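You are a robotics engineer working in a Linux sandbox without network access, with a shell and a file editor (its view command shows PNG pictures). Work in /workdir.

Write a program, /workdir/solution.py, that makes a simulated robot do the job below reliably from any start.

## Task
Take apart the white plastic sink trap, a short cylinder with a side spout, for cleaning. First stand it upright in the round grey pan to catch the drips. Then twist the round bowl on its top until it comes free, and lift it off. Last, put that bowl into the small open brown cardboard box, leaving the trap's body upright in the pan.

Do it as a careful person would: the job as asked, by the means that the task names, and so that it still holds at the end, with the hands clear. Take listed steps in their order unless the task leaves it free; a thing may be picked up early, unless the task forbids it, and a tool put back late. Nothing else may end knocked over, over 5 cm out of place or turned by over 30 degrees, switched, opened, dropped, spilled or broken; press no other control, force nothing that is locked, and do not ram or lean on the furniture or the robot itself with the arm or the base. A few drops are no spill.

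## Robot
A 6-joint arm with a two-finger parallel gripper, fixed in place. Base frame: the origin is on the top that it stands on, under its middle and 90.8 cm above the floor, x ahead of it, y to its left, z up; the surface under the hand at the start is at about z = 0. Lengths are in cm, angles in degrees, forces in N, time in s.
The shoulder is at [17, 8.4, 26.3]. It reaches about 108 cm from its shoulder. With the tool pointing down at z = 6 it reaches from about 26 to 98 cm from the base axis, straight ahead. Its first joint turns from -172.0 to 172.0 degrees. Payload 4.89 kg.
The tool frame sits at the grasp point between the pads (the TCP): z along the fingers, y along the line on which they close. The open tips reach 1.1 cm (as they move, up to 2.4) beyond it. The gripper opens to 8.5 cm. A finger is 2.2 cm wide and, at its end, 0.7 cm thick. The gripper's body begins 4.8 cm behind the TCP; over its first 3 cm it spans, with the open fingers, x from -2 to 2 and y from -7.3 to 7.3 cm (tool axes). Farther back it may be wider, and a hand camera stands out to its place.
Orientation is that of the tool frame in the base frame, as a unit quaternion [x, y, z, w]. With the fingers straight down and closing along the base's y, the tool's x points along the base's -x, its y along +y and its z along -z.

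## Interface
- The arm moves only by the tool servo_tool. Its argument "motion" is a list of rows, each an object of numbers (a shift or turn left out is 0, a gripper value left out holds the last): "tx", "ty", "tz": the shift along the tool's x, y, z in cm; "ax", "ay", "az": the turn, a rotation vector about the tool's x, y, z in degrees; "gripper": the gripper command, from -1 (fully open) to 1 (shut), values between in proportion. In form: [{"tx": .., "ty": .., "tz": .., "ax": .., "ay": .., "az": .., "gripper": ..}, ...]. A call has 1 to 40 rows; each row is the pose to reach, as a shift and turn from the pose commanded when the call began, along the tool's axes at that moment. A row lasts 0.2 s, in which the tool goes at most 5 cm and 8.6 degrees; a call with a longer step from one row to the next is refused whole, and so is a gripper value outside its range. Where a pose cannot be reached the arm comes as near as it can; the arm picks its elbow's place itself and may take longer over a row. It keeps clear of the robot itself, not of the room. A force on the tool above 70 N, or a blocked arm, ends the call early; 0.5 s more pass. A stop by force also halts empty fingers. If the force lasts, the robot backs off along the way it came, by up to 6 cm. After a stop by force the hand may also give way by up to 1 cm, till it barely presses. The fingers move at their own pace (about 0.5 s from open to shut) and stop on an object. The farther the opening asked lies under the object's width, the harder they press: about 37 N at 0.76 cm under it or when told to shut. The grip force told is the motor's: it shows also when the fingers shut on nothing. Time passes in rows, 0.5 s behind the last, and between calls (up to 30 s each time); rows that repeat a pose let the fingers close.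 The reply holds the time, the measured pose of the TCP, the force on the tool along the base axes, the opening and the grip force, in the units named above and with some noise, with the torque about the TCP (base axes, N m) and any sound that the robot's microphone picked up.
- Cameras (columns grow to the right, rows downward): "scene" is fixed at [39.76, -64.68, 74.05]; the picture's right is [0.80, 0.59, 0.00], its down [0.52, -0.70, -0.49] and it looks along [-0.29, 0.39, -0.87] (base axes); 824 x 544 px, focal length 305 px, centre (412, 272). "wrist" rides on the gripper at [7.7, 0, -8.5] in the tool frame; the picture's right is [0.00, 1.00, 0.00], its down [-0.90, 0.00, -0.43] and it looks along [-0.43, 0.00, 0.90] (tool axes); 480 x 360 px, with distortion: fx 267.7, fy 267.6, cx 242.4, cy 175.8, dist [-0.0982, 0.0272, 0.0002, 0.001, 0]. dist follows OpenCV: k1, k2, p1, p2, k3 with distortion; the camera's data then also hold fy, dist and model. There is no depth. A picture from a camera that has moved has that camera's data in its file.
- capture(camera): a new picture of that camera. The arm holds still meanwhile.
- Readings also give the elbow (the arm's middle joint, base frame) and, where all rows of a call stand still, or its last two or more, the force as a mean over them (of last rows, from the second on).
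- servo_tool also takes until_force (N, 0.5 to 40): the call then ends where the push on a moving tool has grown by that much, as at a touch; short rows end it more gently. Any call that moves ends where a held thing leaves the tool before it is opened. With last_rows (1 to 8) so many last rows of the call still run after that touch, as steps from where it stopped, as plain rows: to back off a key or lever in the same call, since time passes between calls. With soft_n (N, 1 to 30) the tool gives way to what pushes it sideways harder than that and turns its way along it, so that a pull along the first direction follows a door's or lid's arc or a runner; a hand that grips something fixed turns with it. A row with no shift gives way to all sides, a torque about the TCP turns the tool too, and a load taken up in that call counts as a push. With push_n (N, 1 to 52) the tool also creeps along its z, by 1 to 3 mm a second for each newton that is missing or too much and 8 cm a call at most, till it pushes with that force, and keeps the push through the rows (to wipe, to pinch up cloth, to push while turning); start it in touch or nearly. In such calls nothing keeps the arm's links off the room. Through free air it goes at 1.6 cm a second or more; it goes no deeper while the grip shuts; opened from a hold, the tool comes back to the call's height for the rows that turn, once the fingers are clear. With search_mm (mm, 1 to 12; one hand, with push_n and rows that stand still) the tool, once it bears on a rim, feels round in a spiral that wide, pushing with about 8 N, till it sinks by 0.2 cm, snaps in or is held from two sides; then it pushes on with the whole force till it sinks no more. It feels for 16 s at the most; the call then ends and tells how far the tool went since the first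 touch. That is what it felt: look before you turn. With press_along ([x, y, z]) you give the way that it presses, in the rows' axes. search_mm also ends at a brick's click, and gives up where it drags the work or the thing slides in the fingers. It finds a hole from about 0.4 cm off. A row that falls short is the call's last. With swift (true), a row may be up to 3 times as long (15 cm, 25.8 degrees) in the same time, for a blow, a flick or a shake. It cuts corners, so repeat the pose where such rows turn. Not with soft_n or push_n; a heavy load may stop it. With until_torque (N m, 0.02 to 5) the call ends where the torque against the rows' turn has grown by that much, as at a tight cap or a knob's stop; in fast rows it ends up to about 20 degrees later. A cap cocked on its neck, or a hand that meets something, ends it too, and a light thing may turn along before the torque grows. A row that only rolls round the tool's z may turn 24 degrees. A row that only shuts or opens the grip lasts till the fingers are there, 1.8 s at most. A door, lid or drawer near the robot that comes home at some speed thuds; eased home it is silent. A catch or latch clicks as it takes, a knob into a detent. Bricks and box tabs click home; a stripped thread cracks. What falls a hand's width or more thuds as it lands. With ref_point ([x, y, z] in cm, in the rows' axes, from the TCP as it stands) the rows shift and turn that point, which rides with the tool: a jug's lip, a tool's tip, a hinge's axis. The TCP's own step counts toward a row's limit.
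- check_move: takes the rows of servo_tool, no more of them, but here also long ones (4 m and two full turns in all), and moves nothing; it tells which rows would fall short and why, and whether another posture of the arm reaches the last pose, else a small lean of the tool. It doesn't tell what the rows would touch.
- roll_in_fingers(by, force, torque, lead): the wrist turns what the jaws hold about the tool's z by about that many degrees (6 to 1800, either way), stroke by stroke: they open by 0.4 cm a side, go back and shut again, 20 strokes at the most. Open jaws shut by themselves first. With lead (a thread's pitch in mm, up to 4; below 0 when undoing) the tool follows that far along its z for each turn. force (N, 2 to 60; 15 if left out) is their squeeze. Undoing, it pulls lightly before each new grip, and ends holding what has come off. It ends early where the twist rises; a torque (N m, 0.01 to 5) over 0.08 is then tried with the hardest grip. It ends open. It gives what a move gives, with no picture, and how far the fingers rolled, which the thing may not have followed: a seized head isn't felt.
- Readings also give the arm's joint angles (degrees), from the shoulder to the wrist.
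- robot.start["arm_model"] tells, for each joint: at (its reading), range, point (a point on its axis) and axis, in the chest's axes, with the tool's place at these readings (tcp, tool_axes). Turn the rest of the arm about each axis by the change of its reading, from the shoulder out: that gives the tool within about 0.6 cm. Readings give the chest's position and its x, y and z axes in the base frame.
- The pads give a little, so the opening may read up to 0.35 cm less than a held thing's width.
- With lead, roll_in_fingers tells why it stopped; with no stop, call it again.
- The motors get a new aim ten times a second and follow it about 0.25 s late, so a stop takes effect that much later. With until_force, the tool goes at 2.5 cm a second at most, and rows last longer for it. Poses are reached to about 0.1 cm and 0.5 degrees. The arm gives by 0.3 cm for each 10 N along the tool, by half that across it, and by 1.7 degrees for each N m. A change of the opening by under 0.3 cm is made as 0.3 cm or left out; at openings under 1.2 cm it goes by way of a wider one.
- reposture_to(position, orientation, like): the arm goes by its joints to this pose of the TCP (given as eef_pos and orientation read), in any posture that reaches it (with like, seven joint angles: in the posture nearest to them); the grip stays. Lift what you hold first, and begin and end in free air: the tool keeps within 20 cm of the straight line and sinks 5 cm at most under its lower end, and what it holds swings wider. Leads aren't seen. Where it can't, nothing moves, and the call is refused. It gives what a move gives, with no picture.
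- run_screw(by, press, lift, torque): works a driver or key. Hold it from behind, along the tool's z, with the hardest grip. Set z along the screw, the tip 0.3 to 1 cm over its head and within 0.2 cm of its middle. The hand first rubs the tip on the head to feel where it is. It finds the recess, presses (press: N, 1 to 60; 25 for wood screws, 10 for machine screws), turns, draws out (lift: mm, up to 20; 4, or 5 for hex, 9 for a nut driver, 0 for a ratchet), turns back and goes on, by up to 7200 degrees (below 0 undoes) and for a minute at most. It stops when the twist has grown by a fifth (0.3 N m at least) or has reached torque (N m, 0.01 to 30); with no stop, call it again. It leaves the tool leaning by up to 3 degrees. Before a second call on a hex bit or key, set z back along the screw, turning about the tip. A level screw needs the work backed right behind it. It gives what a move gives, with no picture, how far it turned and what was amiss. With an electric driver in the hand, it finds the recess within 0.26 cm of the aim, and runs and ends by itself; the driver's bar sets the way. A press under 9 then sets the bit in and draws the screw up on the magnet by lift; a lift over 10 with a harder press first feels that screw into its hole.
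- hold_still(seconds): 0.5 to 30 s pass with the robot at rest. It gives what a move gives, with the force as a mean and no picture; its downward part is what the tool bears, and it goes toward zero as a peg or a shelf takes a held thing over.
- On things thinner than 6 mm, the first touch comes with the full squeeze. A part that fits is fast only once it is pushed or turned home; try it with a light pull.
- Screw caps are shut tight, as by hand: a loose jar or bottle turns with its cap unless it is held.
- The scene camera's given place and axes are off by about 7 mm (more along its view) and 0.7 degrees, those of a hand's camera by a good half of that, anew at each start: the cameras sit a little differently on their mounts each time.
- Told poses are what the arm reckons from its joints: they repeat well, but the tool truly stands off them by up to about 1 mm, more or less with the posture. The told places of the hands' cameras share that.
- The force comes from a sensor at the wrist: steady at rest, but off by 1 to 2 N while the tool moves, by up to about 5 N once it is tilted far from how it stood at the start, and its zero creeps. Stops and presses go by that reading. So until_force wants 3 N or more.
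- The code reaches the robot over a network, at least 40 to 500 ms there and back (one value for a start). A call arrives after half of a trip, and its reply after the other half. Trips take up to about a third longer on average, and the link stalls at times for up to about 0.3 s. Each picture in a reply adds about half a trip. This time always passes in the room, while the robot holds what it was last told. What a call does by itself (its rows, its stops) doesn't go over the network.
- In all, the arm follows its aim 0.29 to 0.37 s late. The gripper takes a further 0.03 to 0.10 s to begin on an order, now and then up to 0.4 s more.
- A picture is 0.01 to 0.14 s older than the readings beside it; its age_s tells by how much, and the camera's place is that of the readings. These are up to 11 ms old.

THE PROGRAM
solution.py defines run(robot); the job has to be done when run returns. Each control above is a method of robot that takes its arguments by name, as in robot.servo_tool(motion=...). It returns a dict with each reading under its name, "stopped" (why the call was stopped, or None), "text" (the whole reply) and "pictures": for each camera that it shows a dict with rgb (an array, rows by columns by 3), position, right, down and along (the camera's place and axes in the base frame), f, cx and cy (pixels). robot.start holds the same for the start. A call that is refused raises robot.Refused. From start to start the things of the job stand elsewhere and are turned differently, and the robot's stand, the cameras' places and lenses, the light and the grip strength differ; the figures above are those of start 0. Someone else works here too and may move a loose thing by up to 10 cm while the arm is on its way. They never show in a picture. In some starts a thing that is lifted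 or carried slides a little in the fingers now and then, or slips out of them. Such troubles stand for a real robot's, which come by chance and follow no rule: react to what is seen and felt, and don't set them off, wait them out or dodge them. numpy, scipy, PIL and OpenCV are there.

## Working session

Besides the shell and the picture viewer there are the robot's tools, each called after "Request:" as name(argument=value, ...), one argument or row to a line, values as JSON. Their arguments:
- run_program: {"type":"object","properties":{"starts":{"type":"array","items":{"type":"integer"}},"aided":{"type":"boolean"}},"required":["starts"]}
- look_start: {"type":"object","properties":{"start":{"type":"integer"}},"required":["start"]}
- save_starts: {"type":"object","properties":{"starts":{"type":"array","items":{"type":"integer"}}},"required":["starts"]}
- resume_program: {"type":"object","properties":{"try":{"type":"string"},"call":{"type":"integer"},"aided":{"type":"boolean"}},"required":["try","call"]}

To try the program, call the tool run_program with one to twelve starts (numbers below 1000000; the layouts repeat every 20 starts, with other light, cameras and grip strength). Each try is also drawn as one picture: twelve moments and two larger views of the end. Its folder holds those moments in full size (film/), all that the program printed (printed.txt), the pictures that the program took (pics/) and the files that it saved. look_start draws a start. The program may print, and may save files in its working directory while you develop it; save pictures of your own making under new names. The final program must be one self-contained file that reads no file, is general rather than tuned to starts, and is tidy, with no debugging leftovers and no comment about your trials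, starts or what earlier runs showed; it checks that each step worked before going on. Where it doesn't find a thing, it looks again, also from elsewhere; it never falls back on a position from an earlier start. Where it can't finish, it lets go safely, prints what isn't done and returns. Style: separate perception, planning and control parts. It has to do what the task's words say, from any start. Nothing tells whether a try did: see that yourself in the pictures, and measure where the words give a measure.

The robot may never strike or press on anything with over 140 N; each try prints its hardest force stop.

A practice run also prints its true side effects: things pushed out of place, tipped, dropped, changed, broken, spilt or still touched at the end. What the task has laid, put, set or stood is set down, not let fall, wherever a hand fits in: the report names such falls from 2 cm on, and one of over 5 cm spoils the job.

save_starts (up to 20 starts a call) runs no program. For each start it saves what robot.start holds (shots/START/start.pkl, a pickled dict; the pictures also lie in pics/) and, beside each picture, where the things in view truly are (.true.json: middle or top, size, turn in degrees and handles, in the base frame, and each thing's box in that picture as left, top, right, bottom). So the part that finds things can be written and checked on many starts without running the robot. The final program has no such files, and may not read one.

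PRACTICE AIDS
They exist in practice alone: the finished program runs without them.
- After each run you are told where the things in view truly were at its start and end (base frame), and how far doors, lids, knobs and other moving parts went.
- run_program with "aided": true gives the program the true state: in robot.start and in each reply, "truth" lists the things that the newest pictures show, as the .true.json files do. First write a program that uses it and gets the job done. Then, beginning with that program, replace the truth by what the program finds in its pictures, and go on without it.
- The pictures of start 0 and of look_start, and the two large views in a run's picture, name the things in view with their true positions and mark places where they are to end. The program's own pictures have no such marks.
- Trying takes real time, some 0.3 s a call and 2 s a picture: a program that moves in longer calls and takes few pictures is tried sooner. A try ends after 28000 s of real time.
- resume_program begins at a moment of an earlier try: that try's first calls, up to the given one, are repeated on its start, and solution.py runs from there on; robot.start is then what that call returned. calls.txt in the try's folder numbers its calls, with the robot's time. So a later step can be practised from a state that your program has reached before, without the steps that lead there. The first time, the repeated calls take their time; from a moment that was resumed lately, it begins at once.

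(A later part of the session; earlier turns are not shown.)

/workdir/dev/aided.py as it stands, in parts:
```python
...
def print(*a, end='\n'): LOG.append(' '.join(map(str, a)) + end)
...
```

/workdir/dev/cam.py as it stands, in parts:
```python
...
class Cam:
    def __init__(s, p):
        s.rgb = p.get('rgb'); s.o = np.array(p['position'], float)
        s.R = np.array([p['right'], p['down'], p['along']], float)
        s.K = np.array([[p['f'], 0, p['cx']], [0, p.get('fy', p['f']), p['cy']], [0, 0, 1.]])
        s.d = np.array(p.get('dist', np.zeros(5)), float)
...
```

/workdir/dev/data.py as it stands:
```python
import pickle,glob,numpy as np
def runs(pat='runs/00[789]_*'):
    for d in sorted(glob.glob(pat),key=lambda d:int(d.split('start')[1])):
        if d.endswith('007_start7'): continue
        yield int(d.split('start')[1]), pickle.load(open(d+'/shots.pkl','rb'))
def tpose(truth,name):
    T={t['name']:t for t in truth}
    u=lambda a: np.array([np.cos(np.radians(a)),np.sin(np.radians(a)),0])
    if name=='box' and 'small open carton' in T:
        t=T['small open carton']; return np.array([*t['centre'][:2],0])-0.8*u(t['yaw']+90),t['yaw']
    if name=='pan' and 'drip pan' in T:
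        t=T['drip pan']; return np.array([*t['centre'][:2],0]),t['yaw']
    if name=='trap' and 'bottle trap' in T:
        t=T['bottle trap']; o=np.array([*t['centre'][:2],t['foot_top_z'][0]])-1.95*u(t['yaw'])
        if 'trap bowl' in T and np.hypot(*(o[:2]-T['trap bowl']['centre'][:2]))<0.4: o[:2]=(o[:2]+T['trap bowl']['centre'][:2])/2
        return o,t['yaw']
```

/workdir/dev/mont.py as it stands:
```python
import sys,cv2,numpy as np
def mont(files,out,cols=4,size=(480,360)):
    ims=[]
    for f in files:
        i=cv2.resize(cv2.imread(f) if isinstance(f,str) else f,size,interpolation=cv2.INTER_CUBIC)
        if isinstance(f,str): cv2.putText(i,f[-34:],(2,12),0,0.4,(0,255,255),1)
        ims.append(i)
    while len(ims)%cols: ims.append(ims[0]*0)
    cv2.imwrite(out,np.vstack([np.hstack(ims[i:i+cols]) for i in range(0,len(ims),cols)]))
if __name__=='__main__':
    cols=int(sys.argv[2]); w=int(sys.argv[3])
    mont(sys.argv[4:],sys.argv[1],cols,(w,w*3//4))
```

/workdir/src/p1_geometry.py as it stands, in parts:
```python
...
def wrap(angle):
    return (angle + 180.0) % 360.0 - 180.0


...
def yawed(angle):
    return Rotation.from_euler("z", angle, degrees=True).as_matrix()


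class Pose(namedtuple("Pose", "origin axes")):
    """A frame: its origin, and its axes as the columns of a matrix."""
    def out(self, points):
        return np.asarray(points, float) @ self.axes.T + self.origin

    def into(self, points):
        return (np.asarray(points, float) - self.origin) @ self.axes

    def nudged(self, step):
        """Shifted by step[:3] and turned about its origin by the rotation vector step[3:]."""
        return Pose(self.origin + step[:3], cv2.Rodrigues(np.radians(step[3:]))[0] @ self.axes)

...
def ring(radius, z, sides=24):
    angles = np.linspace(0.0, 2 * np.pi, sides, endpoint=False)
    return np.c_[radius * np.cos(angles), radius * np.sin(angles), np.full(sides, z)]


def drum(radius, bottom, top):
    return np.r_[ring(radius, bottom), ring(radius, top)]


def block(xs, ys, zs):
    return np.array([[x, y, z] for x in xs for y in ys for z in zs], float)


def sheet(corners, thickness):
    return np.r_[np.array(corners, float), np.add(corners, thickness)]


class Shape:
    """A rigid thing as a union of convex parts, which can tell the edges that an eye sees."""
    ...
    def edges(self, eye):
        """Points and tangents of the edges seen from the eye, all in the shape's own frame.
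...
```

View /tmp/m.png

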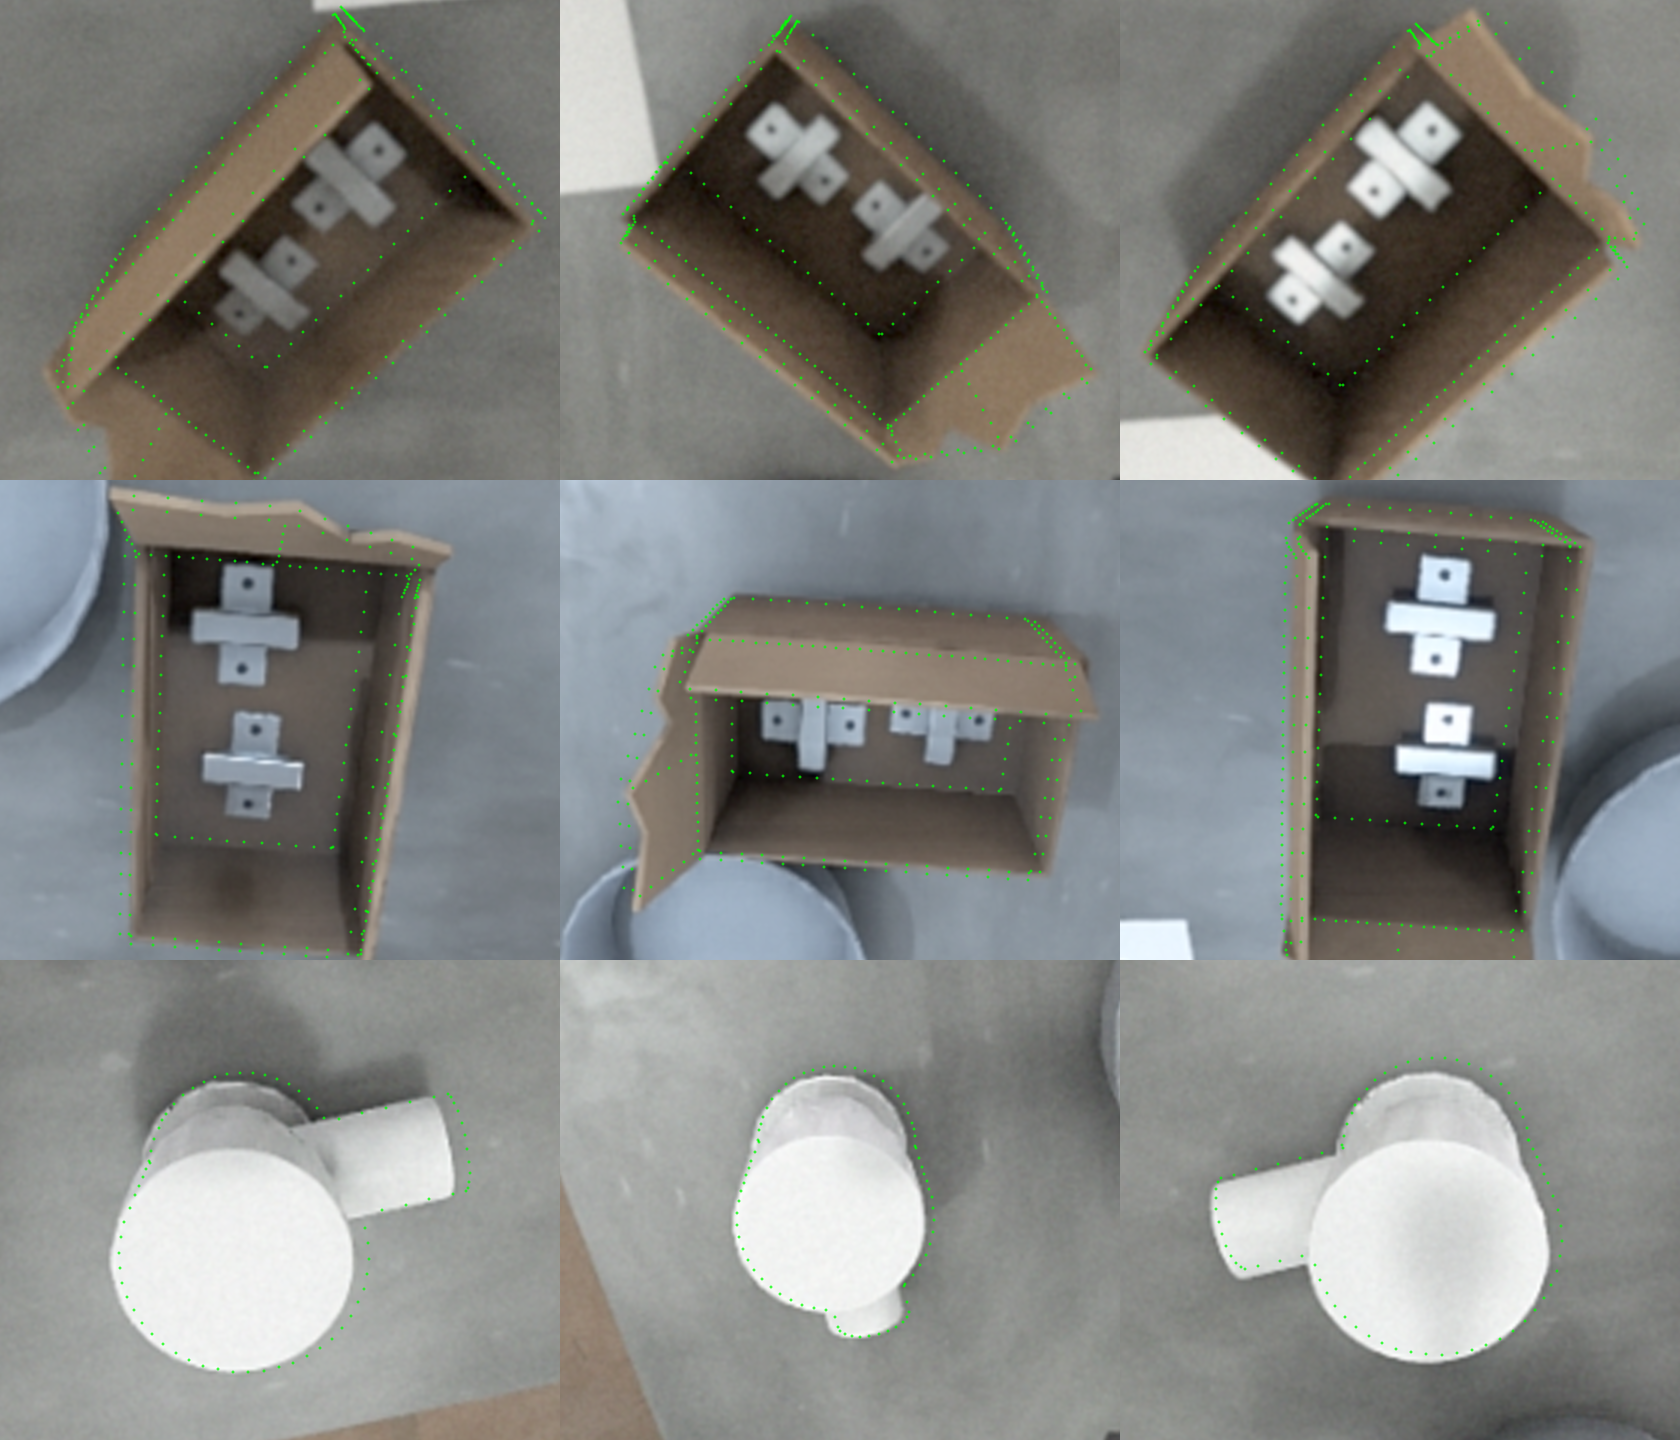

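```bash
cd /workdir && cat > src/p3_perception.py <<'EOF'


# ======================================================================================
# Perception
# ======================================================================================

SLIDING = (0, 1)                 # which numbers of Pose.nudged a fit may change
ON_TABLE = (0, 1, 5)
FREE = (0, 1, 2, 3, 4, 5)
MOUNT_ERROR = np.array([0.3, 0.3, 0.4, 0.4, 0.4, 0.4])
EDGE_CONTRAST = 1.6              # Lab units a pixel at which an edge counts half

Match = namedtuple("Match", "score pose")


def sample(image, pixels):
    flat = pixels.reshape(-1, 1, 2).astype(np.float32)
    rows = [cv2.remap(image, flat[i:i + 30000], None, cv2.INTER_LINEAR)
            for i in range(0, len(flat), 30000)]
    return np.vstack(rows).reshape(pixels.shape[:-1] + image.shape[2:])


def saturate(contrast):
    contrast = np.maximum(contrast, 0.0) ** 2
    return contrast / (contrast + EDGE_CONTRAST ** 2)


def ramp(value, low, high):
    return np.clip((value - low) / (high - low), 0.0, 1.0)


class View:
    """One picture with its camera. The mount is a correction shared by that camera's views."""

    def __init__(self, picture, mount, cover=()):
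        self.told = Pose(np.array(picture["position"], float),
                         np.array([picture[k] for k in ("right", "down", "along")], float).T)
        self.mount = mount
        self.focal = np.array([picture["f"], picture.get("fy", picture["f"])])
        self.centre = np.array([picture["cx"], picture["cy"]])
        self.distortion = np.array(picture.get("dist", np.zeros(5)), float)
        rgb = np.asarray(picture["rgb"], np.float32) / 255.0
        self.lab = cv2.GaussianBlur(cv2.cvtColor(rgb, cv2.COLOR_RGB2Lab), (0, 0), 0.9)
        gain = np.float32([1.0, 1.5, 1.5]) / 8
        self.gx = cv2.Sobel(self.lab, cv2.CV_32F, 1, 0) * gain
        self.gy = cv2.Sobel(self.lab, cv2.CV_32F, 0, 1) * gain
        self.open = np.zeros(rgb.shape[:2], np.float32)
        self.open[3:-3, 3:-3] = 1.0
        for corners in cover:
            outline = cv2.convexHull(self.project(corners).astype(np.int32))
            cv2.fillConvexPoly(self.open, outline, 0.0)

    def camera(self, change=0.0):
        shift, turn = np.split(self.mount + change, 2)
        return Pose(self.told.out(shift), self.told.axes @ cv2.Rodrigues(np.radians(turn))[0])

    def project(self, points, change=0.0):
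        local = self.camera(change).into(points)
        depth = np.maximum(local[..., 2], 1.0)
        x, y = np.clip(local[..., 0] / depth, -3, 3), np.clip(local[..., 1] / depth, -3, 3)
        k1, k2, p1, p2, k3 = self.distortion
        r2 = x * x + y * y
        radial = 1 + r2 * (k1 + r2 * (k2 + r2 * k3))
        bent = np.stack([x * radial + 2 * p1 * x * y + p2 * (r2 + 2 * x * x),
                         y * radial + 2 * p2 * x * y + p1 * (r2 + 2 * y * y)], -1)
        return bent * self.focal + self.centre

    def scale_at(self, point):
        """Pixels to a centimetre."""
        return self.focal[0] / max(self.camera().into(point)[2], 1.0)

    def contrast(self, gx, gy, normals, bright):
        """How clear an edge with these normals is; a bright thing has to darken along them."""
        nx, ny = normals[..., 0:1], normals[..., 1:2]
        through, along = gx * nx + gy * ny, gy * nx - gx * ny
        if bright:
            return -through[..., 0] - np.abs(along[..., 0])
        return np.linalg.norm(through, axis=-1) - 1.5 * np.linalg.norm(along, axis=-1)

    def trace(self, shape, pose):
        """The shape's seen edge points, their pixels and normals, and their shares of the length."""
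        points, tangents = shape.edges(pose.into(self.camera().origin))
        pixels = self.project(pose.out(points))
        run = self.project(pose.out(points + 0.1 * tangents)) - pixels
        length = np.linalg.norm(run, axis=1) + 1e-9
        return points, pixels, np.c_[run[:, 1], -run[:, 0]] / length[:, None], length / length.sum()

    def probe(self, shape, pose, reach):
        """Look across each edge of the shape for the picture's edge, up to reach pixels away."""
        points, pixels, normals, shares = self.trace(shape, pose)
        offsets = np.arange(-reach - 1, reach + 2)
        spots = pixels[:, None] + offsets[:, None] * normals[:, None]
        profile = self.contrast(sample(self.gx, spots), sample(self.gy, spots), normals[:, None],
                                shape.outline_only)
        before, middle, after = profile[:, :-2], profile[:, 1:-1], profile[:, 2:]
        peaks = np.where((middle >= before) & (middle >= after), np.maximum(middle, 0.0), 0.0)
        best = np.argmax(np.sqrt(peaks) * np.exp(-(offsets[1:-1] / reach) ** 2), axis=1)
        before, middle, after, peak = (a[np.arange(len(best)), best]
                                       for a in (before, middle, after, peaks))
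        finer = np.clip(0.5 * (after - before) / (2 * middle - before - after + 1e-6), -0.5, 0.5)
        in_sight = sample(self.open, spots).min(1) > 0.99
        return points, pixels, normals, shares * in_sight, offsets[1:-1][best] + finer, saturate(peak)


def fit(sightings, reaches=(6, 4, 3, 2, 2), mount=None):
    """Move the poses until their shapes' edges lie on those of the pictures.

    A sighting is (shape, pose, freedoms, views). With a mount, that is corrected too, in place.
    """
    poses = [pose for _, pose, _, _ in sightings]
    starts = np.cumsum([0] + [len(freedoms) for _, _, freedoms, _ in sightings])
    size = starts[-1] + (0 if mount is None else 6)
    steps = 0.01 * np.eye(6)
    for reach in reaches:
        normal, right = np.eye(size) * 0.05, np.zeros(size)
        for i, (shape, _, freedoms, views) in enumerate(sightings):
            for view in views:
                points, pixels, normals, shares, misses, clarity = view.probe(shape, poses[i], reach)
                moved = [view.project(poses[i].nudged(steps[k]).out(points)) for k in freedoms]
                columns = list(range(starts[i], starts[i + 1]))
                if mount is not None:
                    moved += [view.project(poses[i].out(points), step) for step in steps]
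                    columns += range(size - 6, size)
                slopes = np.sum((np.array(moved) - pixels) * normals, axis=2) / 0.01
                weights = 60 * shares * clarity / (1 + (2.5 * misses / reach) ** 2)
                normal[np.ix_(columns, columns)] += (slopes * weights) @ slopes.T
                right[columns] += slopes @ (weights * misses)
        if mount is not None:
            normal[-6:, -6:] += np.diag(MOUNT_ERROR ** -2.0)
            right[-6:] -= mount / MOUNT_ERROR ** 2
        change = np.linalg.solve(normal, right)
        for i, (_, _, freedoms, _) in enumerate(sightings):
            step = np.zeros(6)
            step[list(freedoms)] = change[starts[i]:starts[i + 1]]
            poses[i] = poses[i].nudged(step)
        if mount is not None:
            mount += change[-6:]
    return poses


def edge_score(shape, pose, view, least_seen=0.45):
    """The share of the shape's edges in sight that the picture confirms."""
    _, _, _, shares, misses, clarity = view.probe(shape, pose, 2)
    return np.sum(shares * clarity * np.exp(-(misses / 2.0) ** 2)) / max(shares.sum(), least_seen)
EOF
cat > dev/calib.py <<'EOF'
import sys; sys.path.insert(0,'dev')
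exec(open('src/p1_geometry.py').read()); exec(open('src/p3_perception.py').read())
from data import *
D=dict(hx=4.5,hy=7.25,t=0.4,H=9.0,fx=3.7,fz=12.7,fy=6.9,ty=8.85,tz=13.3,tx=4.3,z1=12.7,z2=10.9,z3=11.2,z4=10.5,x2=1.5,rf=3.55,hf=0.6,rb=2.8,rs=1.7,ls=7.5,zs=3.25,rw=3.45,top=10.0,bot=5.5,r0=6.6,r1=7.9,hp=5.1)
def mk(name,hx,hy,t,H,fx,fz,fy,ty,tz,tx,z1,z2,z3,z4,x2,rf,hf,rb,rs,ls,zs,rw,top,bot,r0,r1,hp):
    if name=='pan': return Shape([np.r_[ring(r0,0),ring(r1,hp)]],False)
    if name=='trap': return Shape([drum(rf,0,hf),drum(rb,0,7.0),drum(rs,0,ls)[:,[2,1,0]]+[0,0,zs],drum(rw,bot,top)],True)
    a=hx-t/2;b=hx+t/2;c=hy-t/2;d=hy+t/2
    parts=[block((-b,-a),(-d,d),(0,H)),block((a,b),(-d,d),(0,H)),block((-b,b),(-d,-c),(0,H)),block((-b,b),(c,d),(0,H)),block((-b,b),(-d,d),(0,0.4)),
      sheet([(a,-fy,H),(a,fy,H),(fx-t/2,fy,fz),(fx-t/2,-fy,fz)],(t,0,0.07))]
    lean=lambda z: c+(ty-hy)*(z-H)/(tz-H)
    for poly in ([(-tx,H),(0.1,H),(0.1,tz),(-tx,tz)],[(0.1,H),(tx,H),(tx,z4),(0.1,z3)]):
        parts.append(sheet([(x,lean(z),z) for x,z in poly],(0,t,-0.1)))
    return Shape(parts,False)
R=[]
for st,S in runs():
    m=np.zeros(6); G={}
    for n in('box','pan','trap'):
        ss=[s for s in S if s['tag']==n]; o,yaw=tpose(ss[0]['truth'],n)
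        G[n]=[Pose(o,yawed(yaw)),Pose(o,yawed(yaw)),[View(s['pic'],m) for s in ss]]
    R.append((st,m,G))
def bundle(first=False,verbose=False):
    sh={n:mk(n,**D) for n in('box','pan','trap')}; E=[]
    for st,m,G in R:
        ps=fit([(sh[n],G[n][1],SLIDING if n=='pan' else ON_TABLE,G[n][2]) for n in G],(8,8,6,6,4,3,2,2) if first else (3,2),m)
        for n,p in zip(G,ps): G[n][1]=p
        e=np.concatenate([np.r_[G[n][0].into(G[n][1].origin)[:2],wrap(G[n][1].yaw-G[n][0].yaw)] for n in G]); E.append(np.r_[e,m])
        if verbose: print(st,np.round(e,2),np.round(m,2),[round(float(np.mean([edge_score(sh[n],G[n][1],v) for v in G[n][2]])),2) for n in G])
    print('mean',np.round(np.mean(E,0),2),'\nsd',np.round(np.std(E,0),2))
np.set_printoptions(linewidth=200,suppress=True)
bundle(True)
def sc(n,D):
    s=mk(n,**D); return np.mean([edge_score(s,G[n][1],v) for st,m,G in R for v in G[n][2]])
for it in range(3):
    for n,keys in (('box','hx hy t H fx fz fy ty tz tx z3 z4'),('trap','rf hf rb rs ls zs rw'),('pan','r1 r0')):
        for k in keys.split():
            d=0.1; f=[sc(n,{**D,k:D[k]+x}) for x in(-d,0,d)]; den=2*f[1]-f[0]-f[2]
            D[k]=round(D[k]+float(np.clip(0.5*d*(f[2]-f[0])/max(den,1e-5),-0.15,0.15)),3)
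    print(D); bundle(verbose=it==2)
EOF
time python3 dev/calib.py
```

```text
mean [-0.02  0.05  0.06  0.04  0.02  0.    0.02 -0.   -0.04 -0.01  0.24  0.06  0.3  -0.    0.02] 
sd [0.07 0.08 0.34 0.06 0.07 0.   0.05 0.07 0.21 0.21 0.23 0.34 0.2  0.26 0.11]
{'hx': 4.492, 'hy': 7.236, 't': 0.25, 'H': 8.85, 'fx': 3.584, 'fz': 12.571, 'fy': 6.893, 'ty': 8.7, 'tz': 13.15, 'tx': 4.45, 'z1': 12.7, 'z2': 10.9, 'z3': 11.35, 'z4': 10.516, 'x2': 1.5, 'rf': 3.523, 'hf': 0.75, 'rb': 2.8, 'rs': 1.755, 'ls': 7.413, 'zs': 3.278, 'rw': 3.428, 'top': 10.0, 'bot': 5.5, 'r0': 6.6, 'r1': 7.916, 'hp': 5.1}
mean [ 0.02  0.02  0.09  0.04  0.02  0.    0.03 -0.   -0.02 -0.03  0.09  0.08  0.03  0.04  0.06] 
sd [0.07 0.08 0.34 0.07 0.07 0.   0.06 0.07 0.22 0.22 0.23 0.35 0.22 0.24 0.1 ]
{'hx': 4.518, 'hy': 7.22, 't': 0.238, 'H': 8.7, 'fx': 3.568, 'fz': 12.559, 'fy': 6.896, 'ty': 8.695, 'tz': 13.002, 'tx': 4.6, 'z1': 12.7, 'z2': 10.9, 'z3': 11.5, 'z4': 10.666, 'x2': 1.5, 'rf': 3.493, 'hf': 0.9, 'rb': 2.8, 'rs': 1.773, 'ls': 7.399, 'zs': 3.276, 'rw': 3.411, 'top': 10.0, 'bot': 5.5, 'r0': 6.6, 'r1': 7.917, 'hp': 5.1}
mean [ 0.03  0.02  0.06  0.03  0.02  0.    0.03  0.   -0.02 -0.04  0.05  0.11 -0.05  0.07  0.05] 
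sd [0.07 0.08 0.34 0.07 0.07 0.   0.06 0.07 0.22 0.22 0.24 0.35 0.22 0.24 0.1 ]
{'hx': 4.526, 'hy': 7.225, 't': 0.224, 'H': 8.645, 'fx': 3.549, 'fz': 12.549, 'fy': 6.896, 'ty': 8.724, 'tz': 12.882, 'tx': 4.718, 'z1': 12.7, 'z2': 10.9, 'z3': 11.65, 'z4': 10.575, 'x2': 1.5, 'rf': 3.484, 'hf': 1.031, 'rb': 2.8, 'rs': 1.777, 'ls': 7.393, 'zs': 3.275, 'rw': 3.4, 'top': 10.0, 'bot': 5.5, 'r0': 6.6, 'r1': 7.912, 'hp': 5.1}
0 [-0.05  0.    0.1  -0.04  0.02  0.   -0.02  0.05  0.18] [ 0.22 -0.16  0.14  0.14  0.01 -0.15] [0.61, 0.8, 0.92]
1 [ 0.08 -0.06  0.24 -0.01  0.08  0.   -0.03  0.05  0.15] [-0.24 -0.04  0.88  0.06 -0.28 -0.17] [0.7, 0.82, 0.94]
2 [ 0.18 -0.05  0.03 -0.03  0.12  0.    0.01  0.07 -0.07] [ 0.36  0.03  0.25 -0.18  0.6   0.12] [0.68, 0.86, 0.92]
3 [-0.03 -0.02  0.79  0.06 -0.01  0.    0.04  0.03  0.37] [-0.35  0.46 -0.17 -0.24  0.14  0.11] [0.65, 0.78, 0.93]
4 [-0.08  0.15  0.16  0.15 -0.03  0.    0.11 -0.09 -0.15] [-0.45 -0.04  0.04 -0.23  0.09  0.07] [0.7, 0.84, 0.93]
5 [ 0.04 -0.    0.09 -0.07 -0.08  0.   -0.08 -0.11 -0.03] [-0.06  0.28  0.05  0.02 -0.17  0.12] [0.68, 0.83, 0.94]
6 [ 0.07 -0.15 -0.29 -0.    0.17  0.    0.02  0.12  0.11] [-0.02  0.   -0.11  0.29 -0.13  0.12] [0.7, 0.85, 0.94]
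7 [ 0.04 -0.12 -0.07  0.11 -0.06  0.    0.06 -0.03  0.05] [-0.01 -0.09  0.41  0.1   0.05  0.07] [0.59, 0.78, 0.94]
8 [-0.08  0.1   0.31  0.06  0.06  0.    0.05  0.02  0.06] [-0.09 -0.07  0.33 -0.47  0.29 -0.01] [0.65, 0.85, 0.95]
9 [-0.08  0.03 -0.41  0.08  0.01  0.    0.08 -0.03  0.01] [-0.07 -0.27  0.16 -0.15 -0.16 -0.15] [0.64, 0.81, 0.93]
10 [-0.02  0.13 -0.46 -0.02  0.09  0.   -0.01  0.13 -0.1 ] [ 0.09 -0.17 -0.33 -0.01  0.49  0.2 ] [0.68, 0.85, 0.95]
11 [-0.06 -0.02  0.05 -0.   -0.02  0.   -0.   -0.05  0.08] [-0.44 -0.28 -0.29 -0.52 -0.13  0.03] [0.63, 0.8, 0.94]
12 [ 0.08  0.12 -0.12 -0.04 -0.11  0.   -0.05 -0.09  0.01] [0.11 0.22 0.79 0.19 0.32 0.18] [0.7, 0.85, 0.94]
13 [ 0.08  0.1   0.34  0.01  0.02  0.    0.02 -0.02 -0.01] [ 0.05 -0.27 -0.04 -0.01 -0.16 -0.04] [0.64, 0.81, 0.95]
14 [ 0.13  0.05 -0.68  0.1   0.09  0.    0.1   0.12 -0.45] [ 0.09 -0.36 -0.37 -0.18  0.19  0.07] [0.67, 0.83, 0.94]
15 [ 0.08 -0.05  0.56  0.06 -0.    0.    0.09  0.02  0.02] [-0.01  0.28  0.63  0.06  0.34  0.16] [0.65, 0.84, 0.95]
16 [ 0.01 -0.1   0.03  0.14  0.02  0.    0.11 -0.02  0.34] [-0.11  0.05  0.35  0.15  0.12  0.04] [0.67, 0.87, 0.94]
17 [ 0.14  0.06 -0.01 -0.06 -0.04  0.   -0.05  0.   -0.  ] [-0.2   0.13 -0.29  0.06 -0.13  0.06] [0.7, 0.83, 0.94]
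18 [ 0.04 -0.04 -0.31  0.09 -0.03  0.    0.05 -0.12 -0.28] [-0.12  0.4   0.12 -0.22  0.12  0.05] [0.7, 0.83, 0.95]
19 [ 0.09  0.05 -0.24  0.02  0.03  0.   -0.02  0.03 -0.52] [ 0.38  0.33  0.07 -0.44 -0.07 -0.01] [0.65, 0.83, 0.95]
mean [ 0.03  0.01  0.01  0.03  0.02  0.    0.02  0.   -0.01 -0.04  0.02  0.13 -0.08  0.08  0.04] 
sd [0.08 0.08 0.34 0.07 0.07 0.   0.06 0.07 0.21 0.22 0.24 0.35 0.22 0.23 0.1 ]
real	0m18.421s
user	0m17.577s
sys	0m1.087s
```

```bash
cd /workdir && cat > src/p2_things.py <<'EOF'


# ======================================================================================
# The things of the job
# ======================================================================================

BOWL_RADIUS, BOWL_HEIGHT = 3.41, 4.5
TRAP_HEIGHT, NECK_HEIGHT = 10.0, 7.0
PAN_RADIUS, PAN_HEIGHT, PAN_FLOOR = 7.9, 5.1, 0.4
BOX_HALF_WIDTH, BOX_HALF_LENGTH, BOX_RIM, BOX_TOP = 4.65, 7.35, 8.7, 13.3


def body_parts():
    """Flange, barrel and spout. The origin is under the axis, and the spout points along x."""
    spout = drum(1.77, 0.0, 7.4)[:, ::-1] + 3.27 * UP
    return [drum(3.5, 0.0, 0.8), drum(2.8, 0.0, NECK_HEIGHT), spout]


def box_parts():
    """Walls, floor, a long flap that leans in over the +x wall and a torn one on the +y end."""
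    x, y, rim, card = BOX_HALF_WIDTH, BOX_HALF_LENGTH, BOX_RIM, 0.25
    parts = [block((-x, x), (-y, y), (0.0, 0.4))]
    for side in (-1, 1):
        parts.append(block((side * x, side * (x - card)), (-y, y), (0.0, rim)))
        parts.append(block((-x, x), (side * y, side * (y - card)), (0.0, rim)))
    parts.append(sheet([(x, -6.9, rim), (x, 6.9, rim), (3.68, 6.9, 12.6), (3.68, -6.9, 12.6)],
                       (-card, 0.0, -0.06)))
    for piece in ([(-4.5, rim), (0.1, rim), (0.1, 13.0), (-4.5, 13.0)],
                  [(0.1, rim), (4.5, rim), (4.5, 10.6), (0.1, 11.4)]):
        parts.append(sheet([(u, y + 0.35 * (z - rim), z) for u, z in piece], (0.0, -card, 0.08)))
    return parts


BODY = Shape(body_parts(), outline_only=True)
TRAP = Shape(body_parts() + [drum(BOWL_RADIUS, TRAP_HEIGHT - BOWL_HEIGHT, TRAP_HEIGHT)], outline_only=True)
BOWL = Shape([drum(BOWL_RADIUS, -BOWL_HEIGHT / 2, BOWL_HEIGHT / 2)], outline_only=True)
PAN = Shape([np.r_[ring(6.6, 0.0), ring(PAN_RADIUS, PAN_HEIGHT)]], outline_only=False)
BOX = Shape(box_parts(), outline_only=False)
EOF
cat > dev/env.py <<'EOF'
import sys,glob; sys.path.insert(0,'/workdir/dev')
for f in sorted(glob.glob('/workdir/src/p*.py')): exec(open(f).read())
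from data import *
from mont import mont
np.set_printoptions(linewidth=200,suppress=True)
EOF
cat > dev/t1.py <<'EOF'
exec(open('dev/env.py').read())
for cam in('scene','wrist'):
  print(cam,'  box Lab | pan Lab | trap Lab | table near pan')
  for st,S in runs():
    row=[]
    for n,sh,pts in(('box',BOX,block(np.linspace(-4,4,6),np.linspace(-6.5,6.5,8),[8.7])),('pan',PAN,np.r_[ring(6,5.1),ring(3,5.1)]),('trap',TRAP,np.r_[ring(2.5,10),ring(2,5)]),('pan',PAN,ring(12,0))):
        s=[s for s in S if s['cam']==cam and (cam=='scene' or s['tag']==n)][0]
        v=View(s['pic'],np.zeros(6)); o,yaw=tpose([x for x in S if x['tag']==n][0]['truth'],n)
        row.append(np.median(sample(v.lab,v.project(Pose(o,yawed(yaw)).out(pts))),0))
    print(st,*[' '.join('%4.0f'%x for x in r)+' |' for r in row])
EOF
python3 dev/t1.py
```

```text
scene   box Lab | pan Lab | trap Lab | table near pan
0   40    6   15 |   73   -2    0 |  100   -0    0 |   65   -2    6 |
1   19    2    5 |   43   -1   -9 |   85   -2   -6 |   38   -1   -3 |
2   30    5   12 |   61   -1   -2 |   96   -0    1 |   53   -1    3 |
3   24    1    6 |   52   -3   -9 |   98   -6   -2 |   46   -4   -3 |
4   23    3    9 |   47   -2   -7 |   91   -3   -3 |   40   -2   -1 |
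5   23    4   11 |   47   -2   -2 |   94   -2    3 |   44   -2    3 |
6   19    3    6 |   51   -1   -2 |   93    2    5 |   44   -0    3 |
7   14    2    5 |   37   -2   -6 |   52   -1   -2 |   36   -2   -3 |
8   19    2    9 |   42   -3   -5 |   84   -3   -3 |   37   -3   -0 |
9   25    1    5 |   58   -3   -9 |   97   -2   -2 |   50   -3   -3 |
10   15    2    7 |   47   -2   -5 |   87   -3   -3 |   40   -2   -0 |
11   24    3    8 |   54   -2   -4 |   96   -1    2 |   46   -2    2 |
12   28    0   -2 |   61   -2   -9 |  100   -0   -0 |   53   -2   -3 |
13   19    2    5 |   45   -2   -8 |   87   -3   -4 |   39   -2   -2 |
14   18    2    8 |   50   -3   -6 |   91   -3   -4 |   42   -3   -0 |
15   25    4   11 |   54   -2   -2 |   93   -1    2 |   46   -2    3 |
16   25    3    8 |   57   -1   -9 |   98   -0   -2 |   49   -1   -3 |
17   19    3    9 |   47   -3   -0 |   94   -3    6 |   42   -2    5 |
18   24    3    9 |   55   -3   -5 |  100   -1    1 |   48   -2    1 |
19   22    2    5 |   39   -2   -5 |   65   -1   -1 |   36   -1   -1 |
wrist   box Lab | pan Lab | trap Lab | table near pan
0   18    3    7 |   60   -2   -2 |   91   -0    2 |   55   -2    3 |
1   24    2    3 |   52   -1  -14 |   96   -3   -6 |   47   -2   -7 |
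2   32    4   11 |   71   -2   -2 |  100    0   -0 |   64   -2    4 |
3   24    2    7 |   50   -2   -6 |   90   -1    0 |   46   -2   -1 |
4   29    0    4 |   57   -4  -13 |   98   -6   -2 |   52   -5   -7 |
5   23    2    8 |   60   -3   -5 |   94   -2   -2 |   56   -3    1 |
6   25    4    8 |   56   -1   -5 |   99   -0   -0 |   53   -1    0 |
7   22    3    6 |   53   -1   -6 |   96    1    2 |   48   -1   -1 |
8   25    2    9 |   54   -3   -3 |   97   -2    0 |   49   -3    2 |
9   24    2    5 |   53   -3   -7 |   91   -2   -0 |   50   -3   -2 |
10   22    3    8 |   53   -2   -3 |   93   -1    0 |   49   -2    1 |
11   23    3    7 |   47   -2   -5 |   96   -1   -2 |   44   -2    0 |
12   21    2    6 |   59   -2   -6 |   94   -1   -1 |   54   -2   -1 |
13   20    2    4 |   50   -2  -10 |   87   -2   -5 |   48   -2   -5 |
14   24    4   10 |   57   -2   -1 |  100   -0    1 |   52   -1    4 |
15   28    3    9 |   52   -3   -5 |   97   -1   -2 |   47   -3    0 |
16   30    3    8 |   68   -2   -6 |  100   -0    0 |   63   -2   -0 |
17   26    3    9 |   53   -2   -3 |  100   -0    0 |   49   -2    2 |
18   30    2    8 |   49   -3   -6 |   86   -2   -2 |   46   -3   -1 |
19   23    2    6 |   50   -2   -6 |   97   -1   -0 |   46   -2   -1 |
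```

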